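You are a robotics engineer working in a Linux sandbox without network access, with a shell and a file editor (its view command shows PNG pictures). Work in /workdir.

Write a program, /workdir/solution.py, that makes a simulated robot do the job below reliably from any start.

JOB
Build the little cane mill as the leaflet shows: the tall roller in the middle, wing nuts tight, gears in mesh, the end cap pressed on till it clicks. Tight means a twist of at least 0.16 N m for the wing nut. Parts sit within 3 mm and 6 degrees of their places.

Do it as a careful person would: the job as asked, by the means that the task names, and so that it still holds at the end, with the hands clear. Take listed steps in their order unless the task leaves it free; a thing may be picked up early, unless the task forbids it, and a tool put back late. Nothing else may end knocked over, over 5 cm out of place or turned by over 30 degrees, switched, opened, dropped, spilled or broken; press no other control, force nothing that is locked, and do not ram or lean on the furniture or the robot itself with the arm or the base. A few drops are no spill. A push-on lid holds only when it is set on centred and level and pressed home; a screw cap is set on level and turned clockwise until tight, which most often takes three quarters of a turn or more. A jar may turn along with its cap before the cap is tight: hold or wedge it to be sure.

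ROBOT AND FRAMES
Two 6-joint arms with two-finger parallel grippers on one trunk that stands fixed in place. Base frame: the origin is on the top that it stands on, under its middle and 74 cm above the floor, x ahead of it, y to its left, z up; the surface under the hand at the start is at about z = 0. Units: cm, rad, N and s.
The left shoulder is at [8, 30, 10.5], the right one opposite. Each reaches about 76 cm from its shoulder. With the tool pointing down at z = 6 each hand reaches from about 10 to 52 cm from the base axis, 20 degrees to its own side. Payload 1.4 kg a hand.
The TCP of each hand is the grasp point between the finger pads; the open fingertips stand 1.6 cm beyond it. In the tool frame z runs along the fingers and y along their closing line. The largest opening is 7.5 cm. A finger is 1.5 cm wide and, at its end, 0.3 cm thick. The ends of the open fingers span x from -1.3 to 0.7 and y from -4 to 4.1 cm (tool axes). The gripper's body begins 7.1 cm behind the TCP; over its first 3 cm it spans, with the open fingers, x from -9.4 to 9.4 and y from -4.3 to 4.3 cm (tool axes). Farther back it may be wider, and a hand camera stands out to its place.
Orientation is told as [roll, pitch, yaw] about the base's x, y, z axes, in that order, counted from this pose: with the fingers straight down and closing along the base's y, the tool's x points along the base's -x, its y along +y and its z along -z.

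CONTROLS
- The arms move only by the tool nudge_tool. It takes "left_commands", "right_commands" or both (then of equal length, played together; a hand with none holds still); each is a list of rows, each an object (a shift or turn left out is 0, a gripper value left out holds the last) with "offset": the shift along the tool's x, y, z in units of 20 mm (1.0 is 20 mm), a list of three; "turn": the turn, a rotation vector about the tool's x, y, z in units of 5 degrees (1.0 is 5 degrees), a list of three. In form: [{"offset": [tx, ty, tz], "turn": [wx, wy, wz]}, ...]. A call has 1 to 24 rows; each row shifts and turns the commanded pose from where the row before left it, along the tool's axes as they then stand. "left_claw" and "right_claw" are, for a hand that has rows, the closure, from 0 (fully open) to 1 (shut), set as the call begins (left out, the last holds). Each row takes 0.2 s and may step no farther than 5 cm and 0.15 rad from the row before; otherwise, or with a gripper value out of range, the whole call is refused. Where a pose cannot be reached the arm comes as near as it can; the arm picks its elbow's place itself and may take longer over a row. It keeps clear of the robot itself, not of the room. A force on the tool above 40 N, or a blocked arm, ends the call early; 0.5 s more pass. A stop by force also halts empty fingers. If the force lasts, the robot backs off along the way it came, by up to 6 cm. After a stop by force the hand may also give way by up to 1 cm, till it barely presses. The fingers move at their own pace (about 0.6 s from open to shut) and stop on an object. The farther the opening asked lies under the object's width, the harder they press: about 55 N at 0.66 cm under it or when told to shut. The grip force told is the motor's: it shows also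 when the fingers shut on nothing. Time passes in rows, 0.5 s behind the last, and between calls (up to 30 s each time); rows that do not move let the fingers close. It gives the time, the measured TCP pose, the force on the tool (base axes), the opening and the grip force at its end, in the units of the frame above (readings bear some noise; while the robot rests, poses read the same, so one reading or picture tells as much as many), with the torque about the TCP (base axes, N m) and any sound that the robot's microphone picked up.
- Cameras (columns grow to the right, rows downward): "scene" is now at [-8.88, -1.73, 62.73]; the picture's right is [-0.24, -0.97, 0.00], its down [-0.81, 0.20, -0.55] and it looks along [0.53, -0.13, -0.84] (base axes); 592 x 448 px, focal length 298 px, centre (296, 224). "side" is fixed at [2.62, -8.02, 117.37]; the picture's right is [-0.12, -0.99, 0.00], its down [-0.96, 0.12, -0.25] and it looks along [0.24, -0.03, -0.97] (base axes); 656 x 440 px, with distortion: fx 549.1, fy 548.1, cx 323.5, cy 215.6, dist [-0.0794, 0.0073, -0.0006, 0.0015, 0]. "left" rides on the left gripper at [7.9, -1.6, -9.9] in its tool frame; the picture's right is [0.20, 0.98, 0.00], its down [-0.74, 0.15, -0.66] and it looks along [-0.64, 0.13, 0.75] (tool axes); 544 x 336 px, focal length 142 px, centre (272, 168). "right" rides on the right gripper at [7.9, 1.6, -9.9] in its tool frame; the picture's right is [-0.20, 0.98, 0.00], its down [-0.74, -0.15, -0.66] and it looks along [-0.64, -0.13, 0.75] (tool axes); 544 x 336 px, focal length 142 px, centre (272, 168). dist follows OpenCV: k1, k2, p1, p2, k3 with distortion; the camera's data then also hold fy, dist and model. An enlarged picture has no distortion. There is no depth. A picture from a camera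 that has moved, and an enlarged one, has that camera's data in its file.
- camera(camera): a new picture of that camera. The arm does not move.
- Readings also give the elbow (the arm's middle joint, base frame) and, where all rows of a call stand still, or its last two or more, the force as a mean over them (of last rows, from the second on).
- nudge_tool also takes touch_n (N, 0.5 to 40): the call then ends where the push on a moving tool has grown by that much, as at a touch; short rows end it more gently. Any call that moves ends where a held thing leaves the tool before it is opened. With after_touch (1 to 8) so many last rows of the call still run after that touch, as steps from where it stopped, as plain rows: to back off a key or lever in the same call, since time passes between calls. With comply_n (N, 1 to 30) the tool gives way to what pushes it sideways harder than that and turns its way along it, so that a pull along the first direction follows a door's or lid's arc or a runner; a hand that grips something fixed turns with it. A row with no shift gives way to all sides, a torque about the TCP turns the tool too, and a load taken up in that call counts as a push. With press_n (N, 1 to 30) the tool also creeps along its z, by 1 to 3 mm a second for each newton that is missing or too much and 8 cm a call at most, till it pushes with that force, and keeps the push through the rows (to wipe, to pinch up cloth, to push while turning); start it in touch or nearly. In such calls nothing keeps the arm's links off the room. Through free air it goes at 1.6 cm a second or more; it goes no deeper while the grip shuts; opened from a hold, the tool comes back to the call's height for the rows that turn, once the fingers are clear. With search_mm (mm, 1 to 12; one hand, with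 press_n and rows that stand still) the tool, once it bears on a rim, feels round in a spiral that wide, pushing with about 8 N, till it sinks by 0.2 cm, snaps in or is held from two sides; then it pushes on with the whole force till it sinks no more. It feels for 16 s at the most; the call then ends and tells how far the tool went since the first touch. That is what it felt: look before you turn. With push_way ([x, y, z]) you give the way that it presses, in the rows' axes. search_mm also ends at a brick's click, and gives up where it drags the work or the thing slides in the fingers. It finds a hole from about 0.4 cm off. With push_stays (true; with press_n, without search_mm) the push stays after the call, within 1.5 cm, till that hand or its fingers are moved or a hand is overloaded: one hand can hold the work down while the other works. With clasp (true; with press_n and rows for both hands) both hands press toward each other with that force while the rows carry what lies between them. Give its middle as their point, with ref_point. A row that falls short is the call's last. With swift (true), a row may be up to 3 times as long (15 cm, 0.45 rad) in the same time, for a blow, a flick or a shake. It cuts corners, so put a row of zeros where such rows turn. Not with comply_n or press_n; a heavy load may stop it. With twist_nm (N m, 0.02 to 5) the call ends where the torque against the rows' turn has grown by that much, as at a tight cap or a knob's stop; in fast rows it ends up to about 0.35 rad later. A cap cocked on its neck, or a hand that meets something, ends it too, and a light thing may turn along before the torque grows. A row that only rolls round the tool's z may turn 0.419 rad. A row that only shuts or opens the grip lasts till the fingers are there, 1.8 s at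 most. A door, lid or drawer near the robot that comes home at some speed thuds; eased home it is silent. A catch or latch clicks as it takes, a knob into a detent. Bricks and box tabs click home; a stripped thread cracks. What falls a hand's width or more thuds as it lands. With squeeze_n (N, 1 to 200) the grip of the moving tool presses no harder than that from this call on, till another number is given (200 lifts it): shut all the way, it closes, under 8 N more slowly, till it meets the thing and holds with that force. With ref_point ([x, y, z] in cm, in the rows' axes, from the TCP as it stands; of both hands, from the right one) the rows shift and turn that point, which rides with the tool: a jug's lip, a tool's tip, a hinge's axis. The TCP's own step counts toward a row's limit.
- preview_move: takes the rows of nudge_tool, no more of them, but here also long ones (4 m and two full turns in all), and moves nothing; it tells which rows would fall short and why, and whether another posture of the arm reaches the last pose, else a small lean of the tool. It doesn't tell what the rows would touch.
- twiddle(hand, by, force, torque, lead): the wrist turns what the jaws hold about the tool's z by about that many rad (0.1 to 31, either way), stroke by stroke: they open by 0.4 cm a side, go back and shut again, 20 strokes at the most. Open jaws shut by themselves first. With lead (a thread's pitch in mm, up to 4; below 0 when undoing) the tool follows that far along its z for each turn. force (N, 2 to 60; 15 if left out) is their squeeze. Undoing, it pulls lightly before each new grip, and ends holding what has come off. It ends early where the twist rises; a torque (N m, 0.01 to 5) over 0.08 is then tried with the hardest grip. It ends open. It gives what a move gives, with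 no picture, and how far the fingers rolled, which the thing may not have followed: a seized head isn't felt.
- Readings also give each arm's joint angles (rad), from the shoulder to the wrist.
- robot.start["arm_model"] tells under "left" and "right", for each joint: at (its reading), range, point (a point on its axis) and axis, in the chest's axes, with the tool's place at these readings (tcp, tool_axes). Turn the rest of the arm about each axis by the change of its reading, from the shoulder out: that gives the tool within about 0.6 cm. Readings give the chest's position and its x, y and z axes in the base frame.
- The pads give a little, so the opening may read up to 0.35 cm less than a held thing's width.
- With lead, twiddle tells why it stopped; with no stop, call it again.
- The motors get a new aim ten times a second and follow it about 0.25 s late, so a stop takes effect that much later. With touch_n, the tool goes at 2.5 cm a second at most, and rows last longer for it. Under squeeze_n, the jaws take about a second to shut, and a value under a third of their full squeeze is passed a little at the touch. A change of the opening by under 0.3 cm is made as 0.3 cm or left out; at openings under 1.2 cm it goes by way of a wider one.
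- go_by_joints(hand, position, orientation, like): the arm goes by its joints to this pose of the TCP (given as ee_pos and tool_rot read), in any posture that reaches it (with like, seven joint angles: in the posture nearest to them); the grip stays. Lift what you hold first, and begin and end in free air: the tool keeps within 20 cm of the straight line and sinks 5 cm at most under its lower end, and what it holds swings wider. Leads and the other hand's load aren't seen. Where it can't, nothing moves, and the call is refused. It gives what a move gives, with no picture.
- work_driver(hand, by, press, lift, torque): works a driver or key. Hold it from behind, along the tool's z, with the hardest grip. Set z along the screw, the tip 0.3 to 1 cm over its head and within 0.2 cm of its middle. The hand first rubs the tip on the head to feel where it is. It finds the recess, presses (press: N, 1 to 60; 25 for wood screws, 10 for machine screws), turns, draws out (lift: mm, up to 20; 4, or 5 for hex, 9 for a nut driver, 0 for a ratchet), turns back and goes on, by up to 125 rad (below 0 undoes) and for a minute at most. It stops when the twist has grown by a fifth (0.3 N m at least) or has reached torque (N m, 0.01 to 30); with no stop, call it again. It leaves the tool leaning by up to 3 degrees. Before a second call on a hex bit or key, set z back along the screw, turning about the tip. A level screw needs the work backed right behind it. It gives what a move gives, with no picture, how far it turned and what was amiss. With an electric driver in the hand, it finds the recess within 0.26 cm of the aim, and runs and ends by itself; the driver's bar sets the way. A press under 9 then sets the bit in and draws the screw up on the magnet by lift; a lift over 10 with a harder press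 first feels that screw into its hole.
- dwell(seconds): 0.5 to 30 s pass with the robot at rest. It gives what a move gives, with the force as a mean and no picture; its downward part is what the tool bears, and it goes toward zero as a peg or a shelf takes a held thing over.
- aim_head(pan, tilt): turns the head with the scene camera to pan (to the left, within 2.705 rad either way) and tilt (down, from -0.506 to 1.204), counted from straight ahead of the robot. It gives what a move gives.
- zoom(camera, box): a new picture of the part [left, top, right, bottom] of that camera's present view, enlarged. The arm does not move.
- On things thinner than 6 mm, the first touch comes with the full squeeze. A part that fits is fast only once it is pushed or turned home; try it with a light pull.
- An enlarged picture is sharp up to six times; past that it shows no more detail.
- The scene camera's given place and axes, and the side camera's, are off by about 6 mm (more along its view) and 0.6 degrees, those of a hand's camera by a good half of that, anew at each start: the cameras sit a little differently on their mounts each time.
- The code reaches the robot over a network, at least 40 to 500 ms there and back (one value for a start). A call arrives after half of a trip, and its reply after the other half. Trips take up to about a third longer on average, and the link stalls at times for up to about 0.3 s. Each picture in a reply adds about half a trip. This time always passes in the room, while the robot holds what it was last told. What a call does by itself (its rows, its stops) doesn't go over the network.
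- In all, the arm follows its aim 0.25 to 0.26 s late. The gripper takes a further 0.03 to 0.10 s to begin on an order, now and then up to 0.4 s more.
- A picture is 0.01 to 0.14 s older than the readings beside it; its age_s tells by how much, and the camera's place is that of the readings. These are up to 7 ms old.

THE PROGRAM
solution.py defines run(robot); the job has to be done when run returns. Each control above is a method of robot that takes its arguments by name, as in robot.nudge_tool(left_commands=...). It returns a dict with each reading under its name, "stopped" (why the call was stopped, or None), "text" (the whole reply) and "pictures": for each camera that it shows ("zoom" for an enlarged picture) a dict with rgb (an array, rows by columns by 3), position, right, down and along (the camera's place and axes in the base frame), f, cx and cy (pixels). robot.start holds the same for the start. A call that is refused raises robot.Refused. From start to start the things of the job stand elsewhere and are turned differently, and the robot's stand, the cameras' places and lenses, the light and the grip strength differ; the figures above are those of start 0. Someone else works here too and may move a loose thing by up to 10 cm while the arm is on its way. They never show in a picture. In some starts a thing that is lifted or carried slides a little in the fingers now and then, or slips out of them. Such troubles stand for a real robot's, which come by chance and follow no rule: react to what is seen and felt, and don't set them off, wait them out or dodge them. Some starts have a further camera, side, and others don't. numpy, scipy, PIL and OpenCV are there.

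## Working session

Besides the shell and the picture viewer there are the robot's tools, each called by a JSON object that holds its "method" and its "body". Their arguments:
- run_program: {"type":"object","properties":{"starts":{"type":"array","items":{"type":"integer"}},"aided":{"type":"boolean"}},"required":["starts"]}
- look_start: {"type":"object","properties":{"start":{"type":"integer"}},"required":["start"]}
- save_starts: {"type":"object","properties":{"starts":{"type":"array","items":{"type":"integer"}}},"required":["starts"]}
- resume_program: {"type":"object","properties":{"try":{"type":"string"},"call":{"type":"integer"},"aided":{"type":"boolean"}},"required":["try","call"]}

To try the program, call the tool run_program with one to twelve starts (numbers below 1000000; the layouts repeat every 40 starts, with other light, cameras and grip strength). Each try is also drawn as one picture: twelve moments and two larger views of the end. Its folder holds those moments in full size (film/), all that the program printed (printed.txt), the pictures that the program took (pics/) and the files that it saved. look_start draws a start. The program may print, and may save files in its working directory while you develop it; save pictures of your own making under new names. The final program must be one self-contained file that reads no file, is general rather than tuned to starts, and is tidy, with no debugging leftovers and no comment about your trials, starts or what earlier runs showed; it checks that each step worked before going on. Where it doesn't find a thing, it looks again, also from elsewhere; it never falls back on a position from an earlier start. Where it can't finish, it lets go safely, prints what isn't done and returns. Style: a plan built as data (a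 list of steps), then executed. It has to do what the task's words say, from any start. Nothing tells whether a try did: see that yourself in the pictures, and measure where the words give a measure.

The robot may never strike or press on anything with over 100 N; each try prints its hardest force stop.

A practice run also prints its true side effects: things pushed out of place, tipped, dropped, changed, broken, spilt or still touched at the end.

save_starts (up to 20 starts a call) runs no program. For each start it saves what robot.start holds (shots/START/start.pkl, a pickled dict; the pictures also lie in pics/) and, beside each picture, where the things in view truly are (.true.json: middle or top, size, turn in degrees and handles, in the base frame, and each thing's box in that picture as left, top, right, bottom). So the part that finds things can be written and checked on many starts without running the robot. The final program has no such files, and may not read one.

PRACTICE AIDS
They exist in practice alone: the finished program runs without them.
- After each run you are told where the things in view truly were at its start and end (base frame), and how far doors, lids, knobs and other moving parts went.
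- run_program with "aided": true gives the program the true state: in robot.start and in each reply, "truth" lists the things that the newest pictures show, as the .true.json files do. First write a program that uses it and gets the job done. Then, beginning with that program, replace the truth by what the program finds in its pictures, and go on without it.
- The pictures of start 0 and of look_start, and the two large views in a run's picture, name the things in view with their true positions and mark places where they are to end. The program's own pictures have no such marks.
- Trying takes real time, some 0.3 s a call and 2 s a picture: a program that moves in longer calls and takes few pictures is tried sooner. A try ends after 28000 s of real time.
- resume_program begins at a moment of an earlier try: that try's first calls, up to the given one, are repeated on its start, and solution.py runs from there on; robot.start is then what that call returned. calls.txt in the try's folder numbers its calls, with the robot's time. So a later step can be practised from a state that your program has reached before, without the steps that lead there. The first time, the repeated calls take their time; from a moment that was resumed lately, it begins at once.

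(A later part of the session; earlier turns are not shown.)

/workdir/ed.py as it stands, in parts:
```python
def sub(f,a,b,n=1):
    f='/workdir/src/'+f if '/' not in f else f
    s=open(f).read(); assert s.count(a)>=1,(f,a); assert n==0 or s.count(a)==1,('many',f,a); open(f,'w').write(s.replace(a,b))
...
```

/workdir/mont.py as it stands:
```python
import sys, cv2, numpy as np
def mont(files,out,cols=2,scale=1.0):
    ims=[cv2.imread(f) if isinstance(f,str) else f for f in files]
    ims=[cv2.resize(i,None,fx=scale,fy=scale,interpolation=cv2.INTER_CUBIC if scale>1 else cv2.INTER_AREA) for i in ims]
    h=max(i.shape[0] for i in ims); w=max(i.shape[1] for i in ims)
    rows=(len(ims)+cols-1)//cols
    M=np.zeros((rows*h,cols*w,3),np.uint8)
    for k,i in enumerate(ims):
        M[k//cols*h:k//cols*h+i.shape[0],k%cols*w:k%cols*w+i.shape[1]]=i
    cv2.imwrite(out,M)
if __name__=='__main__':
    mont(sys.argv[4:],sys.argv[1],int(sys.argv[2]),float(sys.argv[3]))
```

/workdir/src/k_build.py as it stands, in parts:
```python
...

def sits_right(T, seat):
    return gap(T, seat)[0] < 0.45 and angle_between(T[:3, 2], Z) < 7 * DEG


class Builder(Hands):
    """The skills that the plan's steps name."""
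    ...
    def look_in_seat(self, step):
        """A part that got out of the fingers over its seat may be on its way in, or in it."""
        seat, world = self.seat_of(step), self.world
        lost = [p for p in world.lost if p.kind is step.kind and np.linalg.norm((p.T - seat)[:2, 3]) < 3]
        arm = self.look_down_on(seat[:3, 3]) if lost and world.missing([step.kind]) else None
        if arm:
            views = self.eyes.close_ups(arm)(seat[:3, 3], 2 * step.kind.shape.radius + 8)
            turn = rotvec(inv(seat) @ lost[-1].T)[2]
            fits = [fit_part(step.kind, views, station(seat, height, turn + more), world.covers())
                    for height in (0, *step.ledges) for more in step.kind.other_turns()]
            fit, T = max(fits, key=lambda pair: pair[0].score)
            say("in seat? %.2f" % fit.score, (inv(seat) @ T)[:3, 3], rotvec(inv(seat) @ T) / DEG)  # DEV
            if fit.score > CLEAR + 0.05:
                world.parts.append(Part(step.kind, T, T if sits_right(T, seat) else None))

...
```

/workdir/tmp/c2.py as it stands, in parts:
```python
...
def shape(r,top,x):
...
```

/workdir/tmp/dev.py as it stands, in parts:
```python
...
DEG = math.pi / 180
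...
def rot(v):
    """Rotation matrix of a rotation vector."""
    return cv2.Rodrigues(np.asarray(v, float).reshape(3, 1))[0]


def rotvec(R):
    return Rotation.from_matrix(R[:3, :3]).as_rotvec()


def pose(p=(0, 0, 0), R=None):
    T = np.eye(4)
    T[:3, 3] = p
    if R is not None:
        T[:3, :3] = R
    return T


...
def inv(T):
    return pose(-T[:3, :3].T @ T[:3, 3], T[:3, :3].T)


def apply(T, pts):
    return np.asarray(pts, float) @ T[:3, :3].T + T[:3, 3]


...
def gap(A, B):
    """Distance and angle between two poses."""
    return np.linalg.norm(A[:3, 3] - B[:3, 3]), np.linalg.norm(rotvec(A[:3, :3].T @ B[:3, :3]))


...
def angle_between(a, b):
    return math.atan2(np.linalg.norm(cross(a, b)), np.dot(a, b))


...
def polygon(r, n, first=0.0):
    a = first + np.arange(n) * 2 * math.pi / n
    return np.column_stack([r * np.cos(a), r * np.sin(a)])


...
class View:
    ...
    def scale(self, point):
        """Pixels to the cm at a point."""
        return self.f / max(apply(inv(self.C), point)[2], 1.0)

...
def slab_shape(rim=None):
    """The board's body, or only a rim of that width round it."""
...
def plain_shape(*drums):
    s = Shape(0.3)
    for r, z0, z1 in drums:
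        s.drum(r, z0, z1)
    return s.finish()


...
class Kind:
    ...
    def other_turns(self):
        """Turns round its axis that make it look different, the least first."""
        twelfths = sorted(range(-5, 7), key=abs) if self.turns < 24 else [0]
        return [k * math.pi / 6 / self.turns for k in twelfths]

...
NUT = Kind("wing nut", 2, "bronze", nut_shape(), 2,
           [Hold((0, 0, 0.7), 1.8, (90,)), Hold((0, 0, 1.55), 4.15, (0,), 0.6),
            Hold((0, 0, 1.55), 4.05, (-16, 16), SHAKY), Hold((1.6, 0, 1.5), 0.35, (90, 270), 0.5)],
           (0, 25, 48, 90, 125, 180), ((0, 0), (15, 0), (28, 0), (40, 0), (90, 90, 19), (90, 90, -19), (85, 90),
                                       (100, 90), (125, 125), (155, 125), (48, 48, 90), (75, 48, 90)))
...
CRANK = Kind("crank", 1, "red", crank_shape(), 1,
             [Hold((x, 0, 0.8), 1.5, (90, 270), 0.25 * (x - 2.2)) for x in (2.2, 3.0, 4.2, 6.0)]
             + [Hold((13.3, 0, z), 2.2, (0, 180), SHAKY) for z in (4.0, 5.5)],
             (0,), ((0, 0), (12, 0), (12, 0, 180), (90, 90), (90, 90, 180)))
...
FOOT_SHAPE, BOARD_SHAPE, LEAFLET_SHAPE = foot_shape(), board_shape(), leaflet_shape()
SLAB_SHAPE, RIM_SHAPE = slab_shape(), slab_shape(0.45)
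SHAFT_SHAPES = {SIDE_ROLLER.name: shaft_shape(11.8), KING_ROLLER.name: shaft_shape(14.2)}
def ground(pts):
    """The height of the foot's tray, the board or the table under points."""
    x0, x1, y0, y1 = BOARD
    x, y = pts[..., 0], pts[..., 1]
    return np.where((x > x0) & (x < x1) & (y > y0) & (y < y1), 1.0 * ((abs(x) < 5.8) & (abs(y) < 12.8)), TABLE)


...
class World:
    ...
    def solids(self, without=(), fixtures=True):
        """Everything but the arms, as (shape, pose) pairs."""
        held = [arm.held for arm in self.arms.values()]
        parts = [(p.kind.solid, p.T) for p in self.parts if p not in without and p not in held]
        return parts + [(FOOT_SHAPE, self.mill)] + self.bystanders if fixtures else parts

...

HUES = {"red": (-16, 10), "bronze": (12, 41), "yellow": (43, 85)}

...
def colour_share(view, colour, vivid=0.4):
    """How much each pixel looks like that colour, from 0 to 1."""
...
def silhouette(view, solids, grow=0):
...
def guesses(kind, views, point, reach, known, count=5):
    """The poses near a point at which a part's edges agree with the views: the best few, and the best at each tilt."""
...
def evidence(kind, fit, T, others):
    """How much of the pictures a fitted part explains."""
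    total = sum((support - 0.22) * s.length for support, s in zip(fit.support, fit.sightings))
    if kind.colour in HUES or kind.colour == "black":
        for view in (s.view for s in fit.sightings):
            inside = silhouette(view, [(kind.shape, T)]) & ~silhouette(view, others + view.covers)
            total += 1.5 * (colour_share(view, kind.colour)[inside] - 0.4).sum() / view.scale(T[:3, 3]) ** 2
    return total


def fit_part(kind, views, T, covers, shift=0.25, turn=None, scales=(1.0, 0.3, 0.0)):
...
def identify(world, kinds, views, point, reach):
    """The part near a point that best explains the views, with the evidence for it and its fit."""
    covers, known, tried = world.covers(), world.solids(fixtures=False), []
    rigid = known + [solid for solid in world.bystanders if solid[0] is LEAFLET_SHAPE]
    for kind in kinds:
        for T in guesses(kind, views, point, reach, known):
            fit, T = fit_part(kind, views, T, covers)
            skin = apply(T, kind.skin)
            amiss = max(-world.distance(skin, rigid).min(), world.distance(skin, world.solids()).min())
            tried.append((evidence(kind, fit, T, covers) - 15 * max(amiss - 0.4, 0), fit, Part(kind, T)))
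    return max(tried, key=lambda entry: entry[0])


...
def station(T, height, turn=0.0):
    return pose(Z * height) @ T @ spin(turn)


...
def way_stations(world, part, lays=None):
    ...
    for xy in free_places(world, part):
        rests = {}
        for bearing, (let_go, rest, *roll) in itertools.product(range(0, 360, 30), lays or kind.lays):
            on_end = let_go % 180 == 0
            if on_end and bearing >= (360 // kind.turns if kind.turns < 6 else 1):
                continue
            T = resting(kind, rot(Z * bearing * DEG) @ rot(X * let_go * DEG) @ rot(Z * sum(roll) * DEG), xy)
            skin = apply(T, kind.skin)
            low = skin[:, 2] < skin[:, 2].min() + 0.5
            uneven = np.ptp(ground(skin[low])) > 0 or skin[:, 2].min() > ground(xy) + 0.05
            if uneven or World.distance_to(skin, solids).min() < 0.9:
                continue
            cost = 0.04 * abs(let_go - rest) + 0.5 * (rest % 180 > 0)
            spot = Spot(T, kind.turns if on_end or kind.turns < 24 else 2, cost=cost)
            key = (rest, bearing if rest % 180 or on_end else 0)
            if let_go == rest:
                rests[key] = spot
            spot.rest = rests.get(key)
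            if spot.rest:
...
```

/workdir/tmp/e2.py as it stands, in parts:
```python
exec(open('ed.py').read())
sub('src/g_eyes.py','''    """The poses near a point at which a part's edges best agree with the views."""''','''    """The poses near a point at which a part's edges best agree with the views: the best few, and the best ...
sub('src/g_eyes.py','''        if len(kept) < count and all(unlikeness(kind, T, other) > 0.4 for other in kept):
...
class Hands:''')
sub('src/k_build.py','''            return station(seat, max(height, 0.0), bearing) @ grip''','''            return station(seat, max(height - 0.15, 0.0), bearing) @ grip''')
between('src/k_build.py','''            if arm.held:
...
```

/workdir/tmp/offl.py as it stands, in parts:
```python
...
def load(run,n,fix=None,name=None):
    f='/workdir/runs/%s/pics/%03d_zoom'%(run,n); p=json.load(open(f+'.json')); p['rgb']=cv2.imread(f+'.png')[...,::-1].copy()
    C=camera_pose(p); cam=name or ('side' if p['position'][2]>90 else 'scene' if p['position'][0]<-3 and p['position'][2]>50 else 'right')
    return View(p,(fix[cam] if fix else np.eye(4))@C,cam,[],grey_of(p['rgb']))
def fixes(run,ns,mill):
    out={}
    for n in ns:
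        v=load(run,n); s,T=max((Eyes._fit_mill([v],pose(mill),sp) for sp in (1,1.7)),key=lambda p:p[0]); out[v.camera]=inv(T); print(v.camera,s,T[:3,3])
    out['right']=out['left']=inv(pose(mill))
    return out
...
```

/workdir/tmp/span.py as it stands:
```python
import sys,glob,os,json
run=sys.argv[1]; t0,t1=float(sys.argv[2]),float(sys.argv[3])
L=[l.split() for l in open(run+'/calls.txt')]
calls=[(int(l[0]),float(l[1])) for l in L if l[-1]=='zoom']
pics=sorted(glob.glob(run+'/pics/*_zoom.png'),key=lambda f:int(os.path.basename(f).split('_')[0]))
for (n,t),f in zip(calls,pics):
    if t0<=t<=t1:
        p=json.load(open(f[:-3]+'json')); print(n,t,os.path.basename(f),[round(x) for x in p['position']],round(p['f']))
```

View /workdir/tmp/m.png

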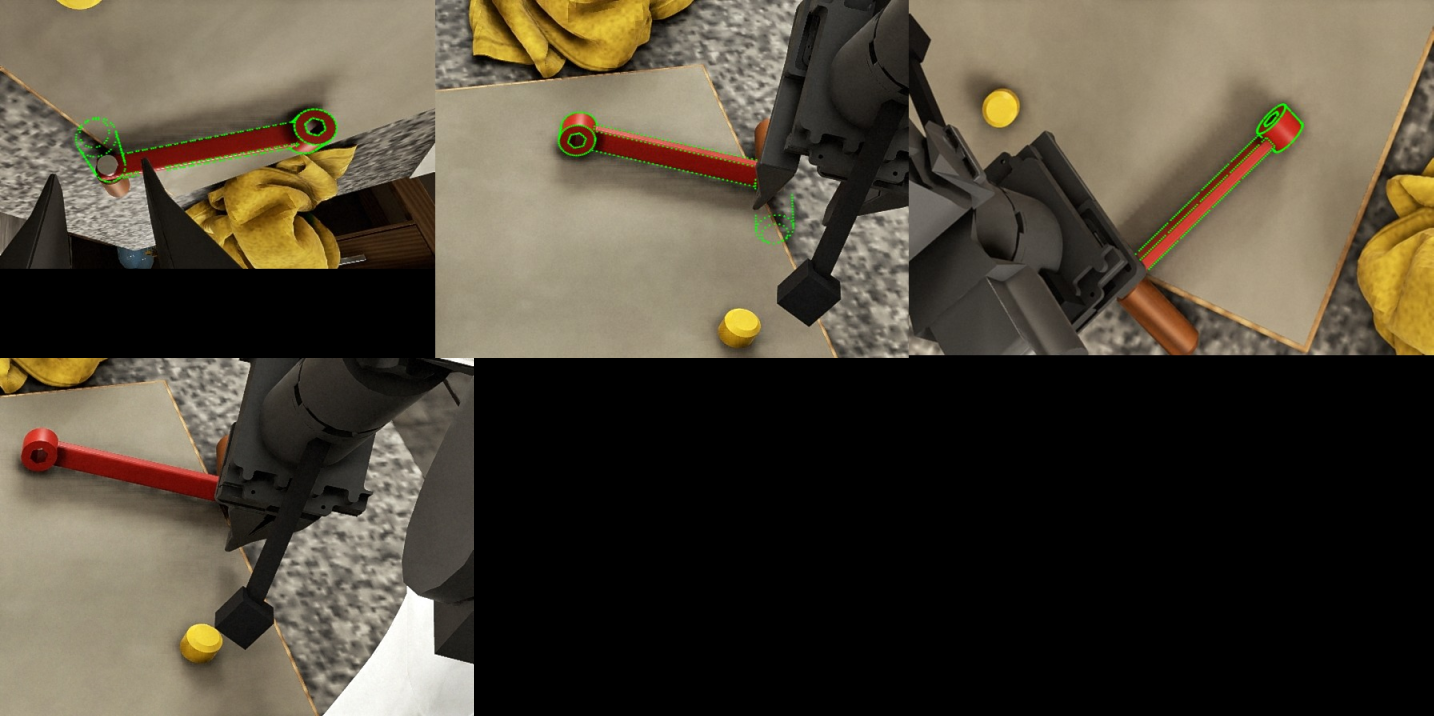

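```bash
cd /workdir && python3 - <<'E'
from ed import sub
sub('src/g_eyes.py','''HUES = {"red": (-16, 10), "bronze": (12, 41), "yellow": (43, 85)}''','''HUES = {"red": (-16, 10), "red or wood": (-16, 33), "bronze": (12, 41), "yellow": (43, 85)}''')
sub('src/g_eyes.py','''    if kind.colour in HUES or kind.colour == "black":
        for view in (s.view for s in fit.sightings):
            inside = silhouette(view, [(kind.shape, T)]) & ~silhouette(view, others + view.covers)
            total += 1.5 * (colour_share(view, kind.colour)[inside] - 0.4).sum() / view.scale(T[:3, 3]) ** 2
''','''    colour = "red or wood" if kind is CRANK else kind.colour
    if colour in HUES or colour == "black":
        for view in (s.view for s in fit.sightings):
            inside = silhouette(view, [(kind.shape, T)]) & ~silhouette(view, others + view.covers)
            total += 1.5 * (colour_share(view, colour)[inside] - 0.4).sum() / view.scale(T[:3, 3]) ** 2
''')
sub('src/g_eyes.py','''    """The part near a point that best explains the views, with the evidence for it and its fit."""
    covers, known, tried = world.covers(), world.solids(fixtures=False), []
    rigid = known + [solid for solid in world.bystanders if solid[0] is LEAFLET_SHAPE]
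    for kind in kinds:
        for T in guesses(kind, views, point, reach, known):
            fit, T = fit_part(kind, views, T, covers)
            skin = apply(T, kind.skin)
''','''    """The part near a point that best explains the views, with the evidence for it and its fit.
    The crank's bar and hub look the same from both sides, so it is tried turned over as well."""
    covers, known, tried = world.covers(), world.solids(fixtures=False), []
    rigid = known + [solid for solid in world.bystanders if solid[0] is LEAFLET_SHAPE]
    for kind in kinds:
        fits = [fit_part(kind, views, T, covers) for T in guesses(kind, views, point, reach, known)]
        if kind is CRANK:
            fits += [fit_part(kind, views, T @ pose(1.6 * Z, rot(X * math.pi)), covers) for _, T in fits]
        for fit, T in fits:
            skin = apply(T, kind.skin)
''')
E
python3 build.py dev >/dev/null && cp solution.py tmp/dev.py && cp /tmp/final_065.py solution.py
cat > tmp/c3.py <<'E'
from offl import *
run='065_start412'
fix=fixes(run,[1091,1092],(32.5,-2,1.2))
w=World()
old=dev.evidence
def ev(kind,fit,T,o):
    e=old(kind,fit,T,o); print('     ',kind.name,'%.2f %.1f'%(fit.score,e),apply(T,kind.middle),T[:3,2]); return e
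for ns,pts in (((1107,1108),[(11.9,-35.6,1.2),(8.3,-37,1.7),(14,-36,1.2)]),((1125,1126,1127),[(8.3,-37,1.7)]),((1085,),[(11,-38,3.5)]),((1084,1085),[(11,-38,3.5)])):
  views=[load(run,n,fix) for n in ns]
  for point in pts:
    dev.evidence=ev if point==pts[0] else old
    e,fit,p=identify(w,[CRANK],views,np.array(point),1.2+0.25*CRANK.shape.radius)
    print(ns,point,'%.1f %.2f'%(e,fit.score),p.middle,p.T[:3,2])
E
export OMP_NUM_THREADS=1 OPENBLAS_NUM_THREADS=1; python3 tmp/c3.py
```

```text
scene 0.43244186508861365 [32.94 -1.36 -0.73]
side 0.37862441449252804 [32.5  -1.24  0.56]
      crank 0.30 4.4 [ 10.75 -38.03   3.95] [-0.05  0.    1.  ]
      crank 0.26 -1.9 [ 10.19 -37.49   4.72] [0.02 0.07 1.  ]
      crank 0.24 0.7 [ 10.93 -38.08   3.08] [-0.02 -0.01  1.  ]
      crank 0.29 6.6 [ 13.14 -38.57   1.87] [ 0.91 -0.41  0.08]
      crank 0.48 19.2 [  8.27 -36.9    1.87] [-0.9   0.39  0.16]
      crank 0.42 15.0 [ 11.03 -38.02  -1.43] [ 0.06 -0.   -1.  ]
      crank 0.33 5.6 [ 10.09 -37.86  -0.64] [-0.01 -0.08 -1.  ]
      crank 0.33 8.8 [ 11.21 -38.14  -2.12] [ 0.11 -0.02 -0.99]
      crank 0.28 8.0 [  8.26 -36.35   1.36] [-0.91  0.41 -0.1 ]
      crank 0.56 40.6 [ 13.13 -39.01   0.9 ] [ 0.9  -0.39 -0.2 ]
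(1107, 1108) (11.9, -35.6, 1.2) 40.6 0.56 [ 13.13 -39.01   0.9 ] [ 0.9  -0.39 -0.2 ]
(1107, 1108) (8.3, -37, 1.7) 40.6 0.56 [ 13.13 -39.01   0.9 ] [ 0.9  -0.39 -0.2 ]
(1107, 1108) (14, -36, 1.2) 38.9 0.54 [ 13.16 -39.     1.  ] [ 0.91 -0.39 -0.16]
      crank 0.30 3.3 [  8.43 -37.02   0.95] [-0.91  0.4  -0.09]
      crank 0.31 5.7 [  8.42 -37.02   0.97] [-0.91  0.4  -0.09]
      crank 0.17 -13.7 [ 10.78 -38.16   1.83] [-0.05  0.03  1.  ]
      crank 0.16 -16.7 [  9.84 -37.61   3.11] [-0.01  0.02  1.  ]
      crank 0.11 -15.2 [  8.42 -39.61   2.45] [ 0.54  0.84 -0.03]
      crank 0.32 6.1 [ 13.35 -39.18   1.46] [ 0.91 -0.4   0.09]
      crank 0.31 3.8 [ 13.35 -39.18   1.47] [ 0.91 -0.4   0.1 ]
      crank 0.20 2.3 [ 10.9  -38.22  -3.35] [ 0.07 -0.04 -1.  ]
      crank 0.17 1.0 [  9.88 -37.78  -2.2 ] [ 0.01 -0.04 -1.  ]
      crank 0.12 -25.3 [  5.53 -44.23   2.41] [-0.54 -0.84  0.04]
(1125, 1126, 1127) (8.3, -37, 1.7) 6.1 0.32 [ 13.35 -39.18   1.46] [ 0.91 -0.4   0.09]
      crank 0.49 18.7 [  8.95 -36.24   3.74] [ 0.02 -0.02  1.  ]
      crank 0.48 18.5 [  9.02 -36.3    3.66] [ 0.02 -0.03  1.  ]
      crank 0.49 18.9 [  8.87 -36.16   3.84] [ 0.02 -0.02  1.  ]
      crank 0.34 11.4 [  8.58 -35.83   3.53] [0.02 0.01 1.  ]
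      crank 0.29 7.6 [  8.41 -35.64   3.28] [ 0.03 -0.    1.  ]
      crank 0.22 2.8 [  9.69 -36.61   1.27] [ 0.88 -0.48 -0.04]
      crank 0.49 8.8 [  8.97 -36.12  -1.85] [-0.06  0.06 -1.  ]
      crank 0.50 9.0 [  9.03 -36.15  -1.92] [-0.06  0.06 -1.  ]
      crank 0.48 8.2 [  8.76 -36.1   -1.65] [-0.07  0.03 -1.  ]
      crank 0.45 7.7 [  8.7  -36.16  -1.62] [-0.08 -0.01 -1.  ]
      crank 0.28 1.7 [  8.26 -35.63  -2.12] [-0.03 -0.   -1.  ]
      crank 0.20 -0.7 [  4.97 -34.04   1.51] [-0.88  0.48  0.06]
(1085,) (11, -38, 3.5) 18.9 0.49 [  8.87 -36.16   3.84] [ 0.02 -0.02  1.  ]
      crank 0.43 26.8 [  9.44 -36.61   3.17] [-0.01 -0.06  1.  ]
      crank 0.43 26.4 [  9.49 -36.65   3.1 ] [-0.01 -0.07  1.  ]
      crank 0.25 10.1 [  9.82 -36.48   2.77] [0.02 0.05 1.  ]
      crank 0.22 5.0 [  9.15 -36.21   2.41] [ 0.01 -0.03  1.  ]
      crank 0.23 5.1 [  8.96 -36.05   2.63] [ 0.02 -0.02  1.  ]
      crank 0.13 8.0 [ 11.98 -38.48  -2.13] [ 0.87 -0.5  -0.01]
      crank 0.49 15.0 [  9.51 -36.23  -2.29] [-0.    0.08 -1.  ]
      crank 0.49 14.9 [  9.55 -36.24  -2.32] [ 0.    0.09 -1.  ]
      crank 0.34 3.9 [  9.71 -36.72  -2.63] [-0.03 -0.03 -1.  ]
      crank 0.24 0.1 [  9.01 -36.02  -2.9 ] [-0.01  0.01 -1.  ]
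      crank 0.24 0.2 [  8.87 -35.96  -2.76] [-0.02  0.   -1.  ]
      crank 0.00 0.0 [  7.3  -35.78  -2.1 ] [-0.87  0.5   0.01]
(1084, 1085) (11, -38, 3.5) 26.8 0.43 [  9.44 -36.61   3.17] [-0.01 -0.06  1.  ]
```

```bash
cd /workdir && grep -n "def plain_shape" -A8 src/d_kit.py; python3 - <<'E'
from ed import sub
sub('src/g_eyes.py','''    colour = "red or wood" if kind is CRANK else kind.colour
    if colour in HUES or colour == "black":
        for view in (s.view for s in fit.sightings):
            inside = silhouette(view, [(kind.shape, T)]) & ~silhouette(view, others + view.covers)
            total += 1.5 * (colour_share(view, colour)[inside] - 0.4).sum() / view.scale(T[:3, 3]) ** 2
''','''    if kind.colour in HUES or kind.colour == "black":
        for view in (s.view for s in fit.sightings):
            inside = silhouette(view, [(kind.shape, T)]) & ~silhouette(view, others + view.covers)
            share = colour_share(view, kind.colour)
            if kind is CRANK:
                share = np.where(silhouette(view, [(HANDLE_SHAPE, T @ pose(13.3 * X))]), colour_share(view, "wood"), share)
            total += 1.5 * (share[inside] - 0.4).sum() / view.scale(T[:3, 3]) ** 2
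''')
sub('src/g_eyes.py','''                share = np.where(silhouette(view, [(HANDLE_SHAPE, T @ pose(13.3 * X))]), colour_share(view, "wood"), share)
''','''                handle = silhouette(view, [(HANDLE_SHAPE, T @ pose(13.3 * X))])
                share[handle] = colour_share(view, "wood")[handle]
''')
sub('src/g_eyes.py','"red or wood": (-16, 33)','"wood": (-16, 33)')
sub('src/d_kit.py','''SLAB_SHAPE, RIM_SHAPE = slab_shape(), slab_shape(0.45)''','''SLAB_SHAPE, RIM_SHAPE, HANDLE_SHAPE = slab_shape(), slab_shape(0.45), plain_shape((1.1, 1.2, 7.0))''')
sub('src/h_plan.py','''            low = skin[:, 2] < skin[:, 2].min() + 0.5
            uneven = np.ptp(ground(skin[low])) > 0 or skin[:, 2].min() > ground(xy) + 0.05
''','''            footprint = skin[skin[:, 2] < skin[:, 2].min() + 0.5, None, :2] + polygon(1.3, 4)
            uneven = np.ptp(ground(footprint)) > 0 or skin[:, 2].min() > ground(xy) + 0.05
''')
E
python3 build.py dev >/dev/null && cp solution.py tmp/dev.py && cp /tmp/final_065.py solution.py; export OMP_NUM_THREADS=1 OPENBLAS_NUM_THREADS=1; python3 tmp/c3.py | grep -v "^    "; python3 tmp/span.py runs/065_start407 940 1110
```

```text
176:def plain_shape(*drums):
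177-    s = Shape(0.3)
178-    for r, z0, z1 in drums:
179-        s.drum(r, z0, z1)
180-    return s.finish()
181-
182-
183-@dataclass
184-class Hold:
scene 0.43244186508861365 [32.94 -1.36 -0.73]
side 0.37862441449252804 [32.5  -1.24  0.56]
(1107, 1108) (11.9, -35.6, 1.2) 40.6 0.56 [ 13.13 -39.01   0.9 ] [ 0.9  -0.39 -0.2 ]
(1107, 1108) (8.3, -37, 1.7) 40.6 0.56 [ 13.13 -39.01   0.9 ] [ 0.9  -0.39 -0.2 ]
(1107, 1108) (14, -36, 1.2) 38.8 0.54 [ 13.16 -39.     1.  ] [ 0.91 -0.39 -0.16]
(1125, 1126, 1127) (8.3, -37, 1.7) 5.8 0.32 [ 13.35 -39.18   1.46] [ 0.91 -0.4   0.09]
(1085,) (11, -38, 3.5) 18.9 0.49 [  8.87 -36.16   3.84] [ 0.02 -0.02  1.  ]
(1084, 1085) (11, -38, 3.5) 26.8 0.43 [  9.44 -36.61   3.17] [-0.01 -0.06  1.  ]
706 944.8 758_zoom.png [24, 1, 21] 356
707 945.0 759_zoom.png [-9, -1, 63] 1426
708 945.3 760_zoom.png [7, -9, 112] 2966
742 1024.9 795_zoom.png [-9, -1, 63] 1153
743 1025.2 796_zoom.png [7, -9, 112] 1722
746 1034.7 800_zoom.png [28, 6, 35] 592
747 1035.0 801_zoom.png [-9, -1, 63] 1426
748 1035.4 802_zoom.png [7, -9, 112] 2963
751 1044.6 805_zoom.png [-9, -1, 63] 1153
752 1044.8 806_zoom.png [7, -9, 112] 1722
753 1045.3 807_zoom.png [-9, -1, 63] 1426
754 1045.6 808_zoom.png [7, -9, 112] 2060
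755 1046.0 809_zoom.png [-9, -1, 63] 1426
756 1046.2 810_zoom.png [7, -9, 112] 2922
757 1046.6 811_zoom.png [-9, -1, 63] 1428
758 1046.8 812_zoom.png [7, -9, 112] 2922
759 1047.2 813_zoom.png [-9, -1, 63] 1426
760 1047.5 814_zoom.png [7, -9, 112] 2963
761 1047.9 815_zoom.png [-9, -1, 63] 1426
762 1048.2 816_zoom.png [7, -9, 112] 2888
765 1057.5 819_zoom.png [28, 6, 36] 514
766 1057.8 820_zoom.png [-9, -1, 63] 1426
767 1058.0 821_zoom.png [7, -9, 112] 2966
772 1075.8 826_zoom.png [23, 1, 20] 357
773 1076.1 827_zoom.png [-9, -1, 63] 1426
774 1076.4 828_zoom.png [7, -9, 112] 2966
```

```bash
cd /workdir && sed -n '704,790p' runs/065_start407/calls.txt | awk '{printf "%s:%s ", $1,$2}'; P=runs/065_start407/pics; python3 mont.py tmp/m.png 3 0.8 $P/758_zoom.png $P/759_zoom.png $P/760_zoom.png $P/800_zoom.png $P/801_zoom.png $P/802_zoom.png $P/826_zoom.png $P/827_zoom.png $P/828_zoom.png
```

```text
704:943.6 705:944.5 706:944.8 707:945.0 708:945.3 709:947.5 710:951.0 711:954.1 712:955.0 713:958.3 714:961.6 715:962.5 716:965.8 717:968.8 718:969.7 719:973.0 720:976.1 721:977.0 722:980.1 723:983.4 724:984.3 725:987.6 726:990.7 727:991.6 728:994.9 729:998.0 730:998.9 731:1002.0 732:1005.4 733:1006.3 734:1009.8 735:1012.8 736:1013.9 737:1015.1 738:1016.5 739:1017.8 740:1019.0 741:1024.7 742:1024.9 743:1025.2 744:1031.2 745:1034.5 746:1034.7 747:1035.0 748:1035.4 749:1041.1 750:1044.4 751:1044.6 752:1044.8 753:1045.3 754:1045.6 755:1046.0 756:1046.2 757:1046.6 758:1046.8 759:1047.2 760:1047.5 761:1047.9 762:1048.2 763:1054.0 764:1057.3 765:1057.5 766:1057.8 767:1058.0 768:1065.6 769:1068.9 770:1074.7 771:1075.6 772:1075.8 773:1076.1 774:1076.4 775:1078.8 776:1079.7 777:1083.2 778:1086.6 779:1087.5 780:1090.8 781:1093.9 782:1094.8 783:1097.9 784:1101.0 785:1101.9 786:1105.2 787:1108.5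 788:1109.4 789:1112.9 790:1116.0 
```

View /workdir/tmp/m.png

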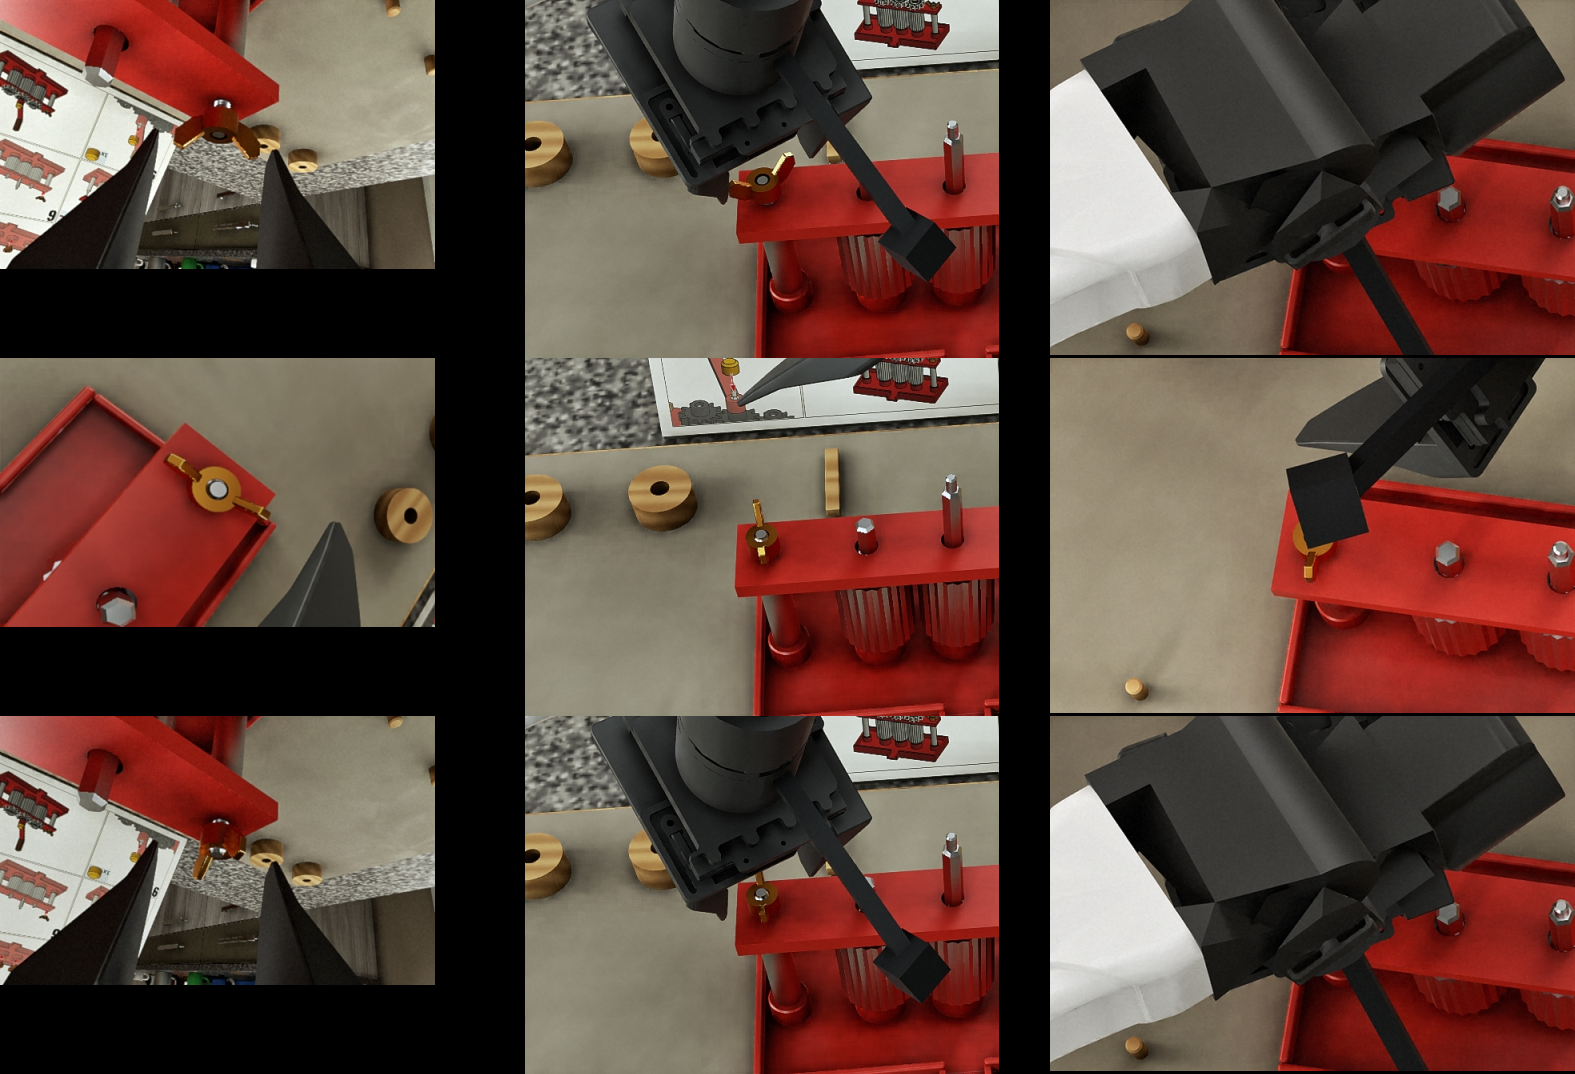

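```bash
cd /workdir && python3 - <<'E'
from ed import sub
sub('src/k_build.py','''def sits_right(T, seat):
    return gap(T, seat)[0] < 0.45 and angle_between(T[:3, 2], Z) < 7 * DEG
''','''def sits_right(T, seat):
    """Whether a part stands upright in a seat or, like a nut on its thread, has gone farther down."""
    x, y, z = (T - seat)[:3, 3]
    return math.hypot(x, y, max(z, 0)) < 0.45 and angle_between(T[:3, 2], Z) < 7 * DEG
''')
sub('src/k_build.py','''            turn = rotvec(inv(seat) @ lost[-1].T)[2]
            fits = [fit_part(step.kind, views, station(seat, height, turn + more), world.covers())
                    for height in (0, *step.ledges) for more in step.kind.other_turns()]
''','''            turn, down_thread = rotvec(inv(seat) @ lost[-1].T)[2], (-0.4, -0.8) if step.kind is NUT else ()
            fits = [fit_part(step.kind, views, station(seat, height, turn + more), world.covers())
                    for height in (0, *step.ledges, *down_thread) for more in step.kind.other_turns()]
''')
E
python3 tmp/span.py runs/065_start408 430 600 | awk '{printf "%s | ", $0} NR%3==0{print ""}'; python3 tmp/span.py runs/065_start408 900 1075 | awk '{printf "%s | ", $0} NR%3==0{print ""}'; awk '$2>1020 && $2<1075' runs/065_start408/calls.txt | awk '{printf "%s:%s:%s ", $1,$2,$4}'
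```

```text
307 435.1 344_zoom.png [44, 10, 23] 295 | 308 435.5 345_zoom.png [-8, -2, 64] 1369 | 309 435.8 346_zoom.png [0, 9, 111] 2313 | 
318 447.1 356_zoom.png [46, 11, 22] 243 | 319 447.4 357_zoom.png [-8, -2, 64] 1318 | 320 447.7 358_zoom.png [0, 9, 111] 1878 | 
323 454.0 361_zoom.png [34, -10, 24] 241 | 324 454.3 362_zoom.png [-8, -2, 64] 1205 | 325 454.7 363_zoom.png [0, 9, 111] 1850 | 
326 455.1 364_zoom.png [34, -10, 24] 852 | 327 455.4 365_zoom.png [34, -10, 24] 202 | 328 455.8 366_zoom.png [-8, -2, 64] 1205 | 
329 456.1 367_zoom.png [0, 9, 111] 1850 | 333 460.0 371_zoom.png [34, -10, 24] 852 | 334 460.4 372_zoom.png [34, -10, 24] 201 | 
335 460.7 374_zoom.png [-8, -2, 64] 1215 | 336 461.1 375_zoom.png [0, 9, 111] 1862 | 346 473.8 385_zoom.png [33, -10, 24] 853 | 
347 474.2 386_zoom.png [33, -10, 24] 201 | 348 474.5 387_zoom.png [-8, -2, 64] 1208 | 349 474.9 388_zoom.png [0, 9, 111] 1854 | 
353 478.7 392_zoom.png [34, -10, 24] 852 | 354 479.0 393_zoom.png [34, -10, 24] 201 | 355 479.4 394_zoom.png [-8, -2, 64] 1214 | 
356 479.7 395_zoom.png [0, 9, 111] 1862 | 360 483.3 399_zoom.png [34, -10, 24] 853 | 361 483.6 400_zoom.png [34, -10, 24] 201 | 
362 484.1 401_zoom.png [-8, -2, 64] 1214 | 363 484.4 402_zoom.png [0, 9, 111] 1864 | 374 498.1 414_zoom.png [34, -10, 24] 852 | 
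375 498.4 415_zoom.png [34, -10, 24] 201 | 376 498.8 416_zoom.png [-8, -2, 64] 1209 | 377 499.1 417_zoom.png [0, 9, 111] 1856 | 
380 501.8 420_zoom.png [34, -10, 24] 852 | 381 502.1 421_zoom.png [34, -10, 24] 201 | 382 502.4 422_zoom.png [-8, -2, 64] 1215 | 
383 502.8 423_zoom.png [0, 9, 111] 1862 | 393 515.6 434_zoom.png [34, -10, 24] 853 | 394 515.9 435_zoom.png [34, -10, 24] 201 | 
395 516.3 436_zoom.png [-8, -2, 64] 1212 | 396 516.6 437_zoom.png [0, 9, 111] 1858 | 398 518.4 439_zoom.png [34, -10, 24] 853 | 
399 518.7 440_zoom.png [34, -10, 24] 201 | 400 519.1 441_zoom.png [-8, -2, 64] 1215 | 401 519.5 442_zoom.png [0, 9, 111] 1862 | 
410 531.3 451_zoom.png [34, -10, 24] 852 | 411 531.6 452_zoom.png [34, -10, 24] 201 | 412 532.0 453_zoom.png [-8, -2, 64] 1208 | 
413 532.3 454_zoom.png [0, 9, 111] 1852 | 416 535.4 457_zoom.png [33, -10, 24] 852 | 417 535.7 458_zoom.png [33, -10, 24] 201 | 
418 536.0 459_zoom.png [-8, -2, 64] 1212 | 419 536.3 460_zoom.png [0, 9, 111] 1860 | 429 549.1 471_zoom.png [33, -10, 24] 852 | 
430 549.4 472_zoom.png [33, -10, 24] 202 | 431 549.8 473_zoom.png [-8, -2, 64] 1206 | 432 550.1 474_zoom.png [0, 9, 111] 1853 | 
435 552.9 477_zoom.png [34, -10, 24] 852 | 436 553.2 478_zoom.png [34, -10, 24] 202 | 437 553.6 479_zoom.png [-8, -2, 64] 1215 | 
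438 553.9 480_zoom.png [0, 9, 111] 1862 | 442 557.4 484_zoom.png [34, -10, 24] 852 | 443 557.8 485_zoom.png [34, -10, 24] 202 | 
444 558.1 486_zoom.png [-8, -2, 64] 1217 | 445 558.4 487_zoom.png [0, 9, 111] 1862 | 455 571.2 498_zoom.png [34, -10, 24] 239 | 
456 571.6 499_zoom.png [-8, -2, 64] 1211 | 457 572.0 500_zoom.png [0, 9, 111] 1856 | 461 588.0 504_zoom.png [48, 26, 24] 852 | 
462 588.3 505_zoom.png [48, 26, 24] 202 | 463 588.6 506_zoom.png [-8, -2, 64] 1248 | 464 588.9 507_zoom.png [0, 9, 111] 1805 | 
719 924.9 771_zoom.png [13, -10, 12] 387 | 720 925.2 772_zoom.png [-8, -2, 64] 1369 | 721 925.6 773_zoom.png [0, 9, 111] 2675 | 
730 936.7 782_zoom.png [13, -7, 12] 344 | 731 937.0 783_zoom.png [-8, -2, 64] 1167 | 732 937.4 784_zoom.png [0, 9, 111] 2111 | 
737 950.7 789_zoom.png [-8, -2, 64] 1148 | 738 951.0 790_zoom.png [0, 9, 111] 1738 | 739 951.6 791_zoom.png [-8, -2, 64] 1188 | 
740 952.0 792_zoom.png [0, 9, 111] 1630 | 741 952.3 793_zoom.png [-8, -2, 64] 1369 | 742 952.7 794_zoom.png [0, 9, 111] 2136 | 
743 953.0 795_zoom.png [-8, -2, 64] 1369 | 744 953.4 796_zoom.png [0, 9, 111] 2673 | 745 953.8 797_zoom.png [-8, -2, 64] 1369 | 
746 954.1 798_zoom.png [0, 9, 111] 2720 | 747 954.5 799_zoom.png [-8, -2, 64] 1370 | 748 954.8 800_zoom.png [0, 9, 111] 2718 | 
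749 955.2 801_zoom.png [-8, -2, 64] 1369 | 750 955.5 802_zoom.png [0, 9, 111] 2748 | 751 955.9 803_zoom.png [-8, -2, 64] 1369 | 
752 956.3 804_zoom.png [0, 9, 111] 2680 | 753 956.6 805_zoom.png [-8, -2, 64] 1370 | 754 957.0 806_zoom.png [0, 9, 111] 2765 | 
755 957.4 807_zoom.png [-8, -2, 64] 1369 | 756 957.7 808_zoom.png [0, 9, 111] 2748 | 757 958.1 809_zoom.png [-8, -2, 64] 1370 | 
758 958.4 810_zoom.png [0, 9, 111] 2663 | 759 958.8 811_zoom.png [-8, -2, 64] 554 | 760 959.1 812_zoom.png [0, 9, 111] 941 | 
761 959.5 813_zoom.png [-8, -2, 64] 688 | 762 959.8 814_zoom.png [0, 9, 111] 1002 | 763 960.2 815_zoom.png [-8, -2, 64] 621 | 
764 960.5 816_zoom.png [0, 9, 111] 998 | 765 960.9 817_zoom.png [-8, -2, 64] 699 | 766 961.2 818_zoom.png [0, 9, 111] 994 | 
767 961.5 819_zoom.png [-8, -2, 64] 833 | 768 961.9 820_zoom.png [0, 9, 111] 1061 | 769 962.2 821_zoom.png [-8, -2, 64] 766 | 
770 962.6 822_zoom.png [0, 9, 111] 1050 | 771 965.4 823_zoom.png [-8, -2, 64] 1263 | 772 965.8 824_zoom.png [0, 9, 111] 2112 | 
776 979.6 829_zoom.png [23, -14, 12] 387 | 777 980.0 830_zoom.png [-8, -2, 64] 1369 | 778 980.3 831_zoom.png [0, 9, 111] 2726 | 
785 989.6 838_zoom.png [23, -12, 12] 344 | 786 990.1 839_zoom.png [-8, -2, 64] 1290 | 787 990.5 840_zoom.png [0, 9, 111] 2153 | 
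791 1000.3 844_zoom.png [27, -6, 25] 346 | 792 1000.6 845_zoom.png [-8, -2, 64] 1369 | 793 1001.0 846_zoom.png [0, 9, 111] 2130 | 
794 1001.4 847_zoom.png [27, -6, 25] 852 | 795 1001.7 848_zoom.png [27, -6, 25] 256 | 796 1002.0 849_zoom.png [-8, -2, 64] 1370 | 
797 1002.4 850_zoom.png [0, 9, 111] 2130 | 801 1006.2 854_zoom.png [27, -6, 24] 853 | 802 1006.8 855_zoom.png [27, -6, 24] 255 | 
803 1007.1 856_zoom.png [-8, -2, 64] 1370 | 804 1007.4 857_zoom.png [0, 9, 111] 2144 | 812 1017.6 865_zoom.png [24, -4, 24] 308 | 
813 1018.0 866_zoom.png [-8, -2, 64] 1370 | 814 1018.3 867_zoom.png [0, 9, 111] 2191 | 815 1019.1 868_zoom.png [-8, -2, 64] 1148 | 
816 1019.5 869_zoom.png [0, 9, 111] 1738 | 819 1028.0 873_zoom.png [20, -2, 18] 563 | 820 1028.4 874_zoom.png [-8, -2, 64] 1370 | 
821 1028.7 875_zoom.png [0, 9, 111] 2765 | 830 1039.1 884_zoom.png [20, -1, 18] 469 | 831 1039.5 885_zoom.png [-8, -2, 64] 1369 | 
832 1039.8 886_zoom.png [0, 9, 111] 2763 | 834 1045.8 888_zoom.png [23, -24, 28] 466 | 835 1046.2 889_zoom.png [-8, -2, 64] 1371 | 
836 1046.5 890_zoom.png [0, 9, 111] 2702 | 838 1052.8 892_zoom.png [7, -4, 17] 457 | 839 1053.1 893_zoom.png [-8, -2, 64] 1369 | 
840 1053.4 894_zoom.png [0, 9, 111] 2761 | 849 1071.6 903_zoom.png [-8, -2, 64] 1148 | 850 1072.0 904_zoom.png [0, 9, 111] 1738 | 
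851 1072.6 905_zoom.png [-8, -2, 64] 1188 | 852 1072.9 906_zoom.png [0, 9, 111] 1630 | 853 1073.3 907_zoom.png [-8, -2, 64] 1369 | 
854 1073.6 908_zoom.png [0, 9, 111] 2136 | 855 1074.0 909_zoom.png [-8, -2, 64] 1369 | 856 1074.4 910_zoom.png [0, 9, 111] 2673 | 
857 1074.7 911_zoom.png [-8, -2, 64] 1369 | 817:1022.9:nudge_tool 818:1027.8:nudge_tool 819:1028.0:zoom 820:1028.4:zoom 821:1028.7:zoom 822:1030.1:nudge_tool 823:1031.1:nudge_tool 824:1032.0:nudge_tool 825:1033.7:nudge_tool 826:1034.6:nudge_tool 827:1035.6:nudge_tool 828:1036.8:nudge_tool 829:1038.9:nudge_tool 830:1039.1:zoom 831:1039.5:zoom 832:1039.8:zoom 833:1045.6:nudge_tool 834:1045.8:zoom 835:1046.2:zoom 836:1046.5:zoom 837:1052.5:nudge_tool 838:1052.8:zoom 839:1053.1:zoom 840:1053.4:zoom 841:1055.2:nudge_tool 842:1056.7:nudge_tool 843:1057.9:nudge_tool 844:1059.0:nudge_tool 845:1060.2:nudge_tool 846:1061.7:nudge_tool 847:1067.4:nudge_tool 848:1071.4:nudge_tool 849:1071.6:zoom 850:1072.0:zoom 851:1072.6:zoom 852:1072.9:zoom 853:1073.3:zoom 854:1073.6:zoom 855:1074.0:zoom 856:1074.4:zoom 857:1074.7:zoom 
```

```bash
cd /workdir && P=runs/065_start408/pics; python3 mont.py tmp/m.png 4 0.7 $P/371_zoom.png $P/372_zoom.png $P/374_zoom.png $P/375_zoom.png $P/484_zoom.png $P/485_zoom.png $P/486_zoom.png $P/487_zoom.png $P/884_zoom.png $P/888_zoom.png $P/889_zoom.png $P/890_zoom.png $P/892_zoom.png $P/893_zoom.png $P/894_zoom.png $P/903_zoom.png
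```

```text
(no output)
```

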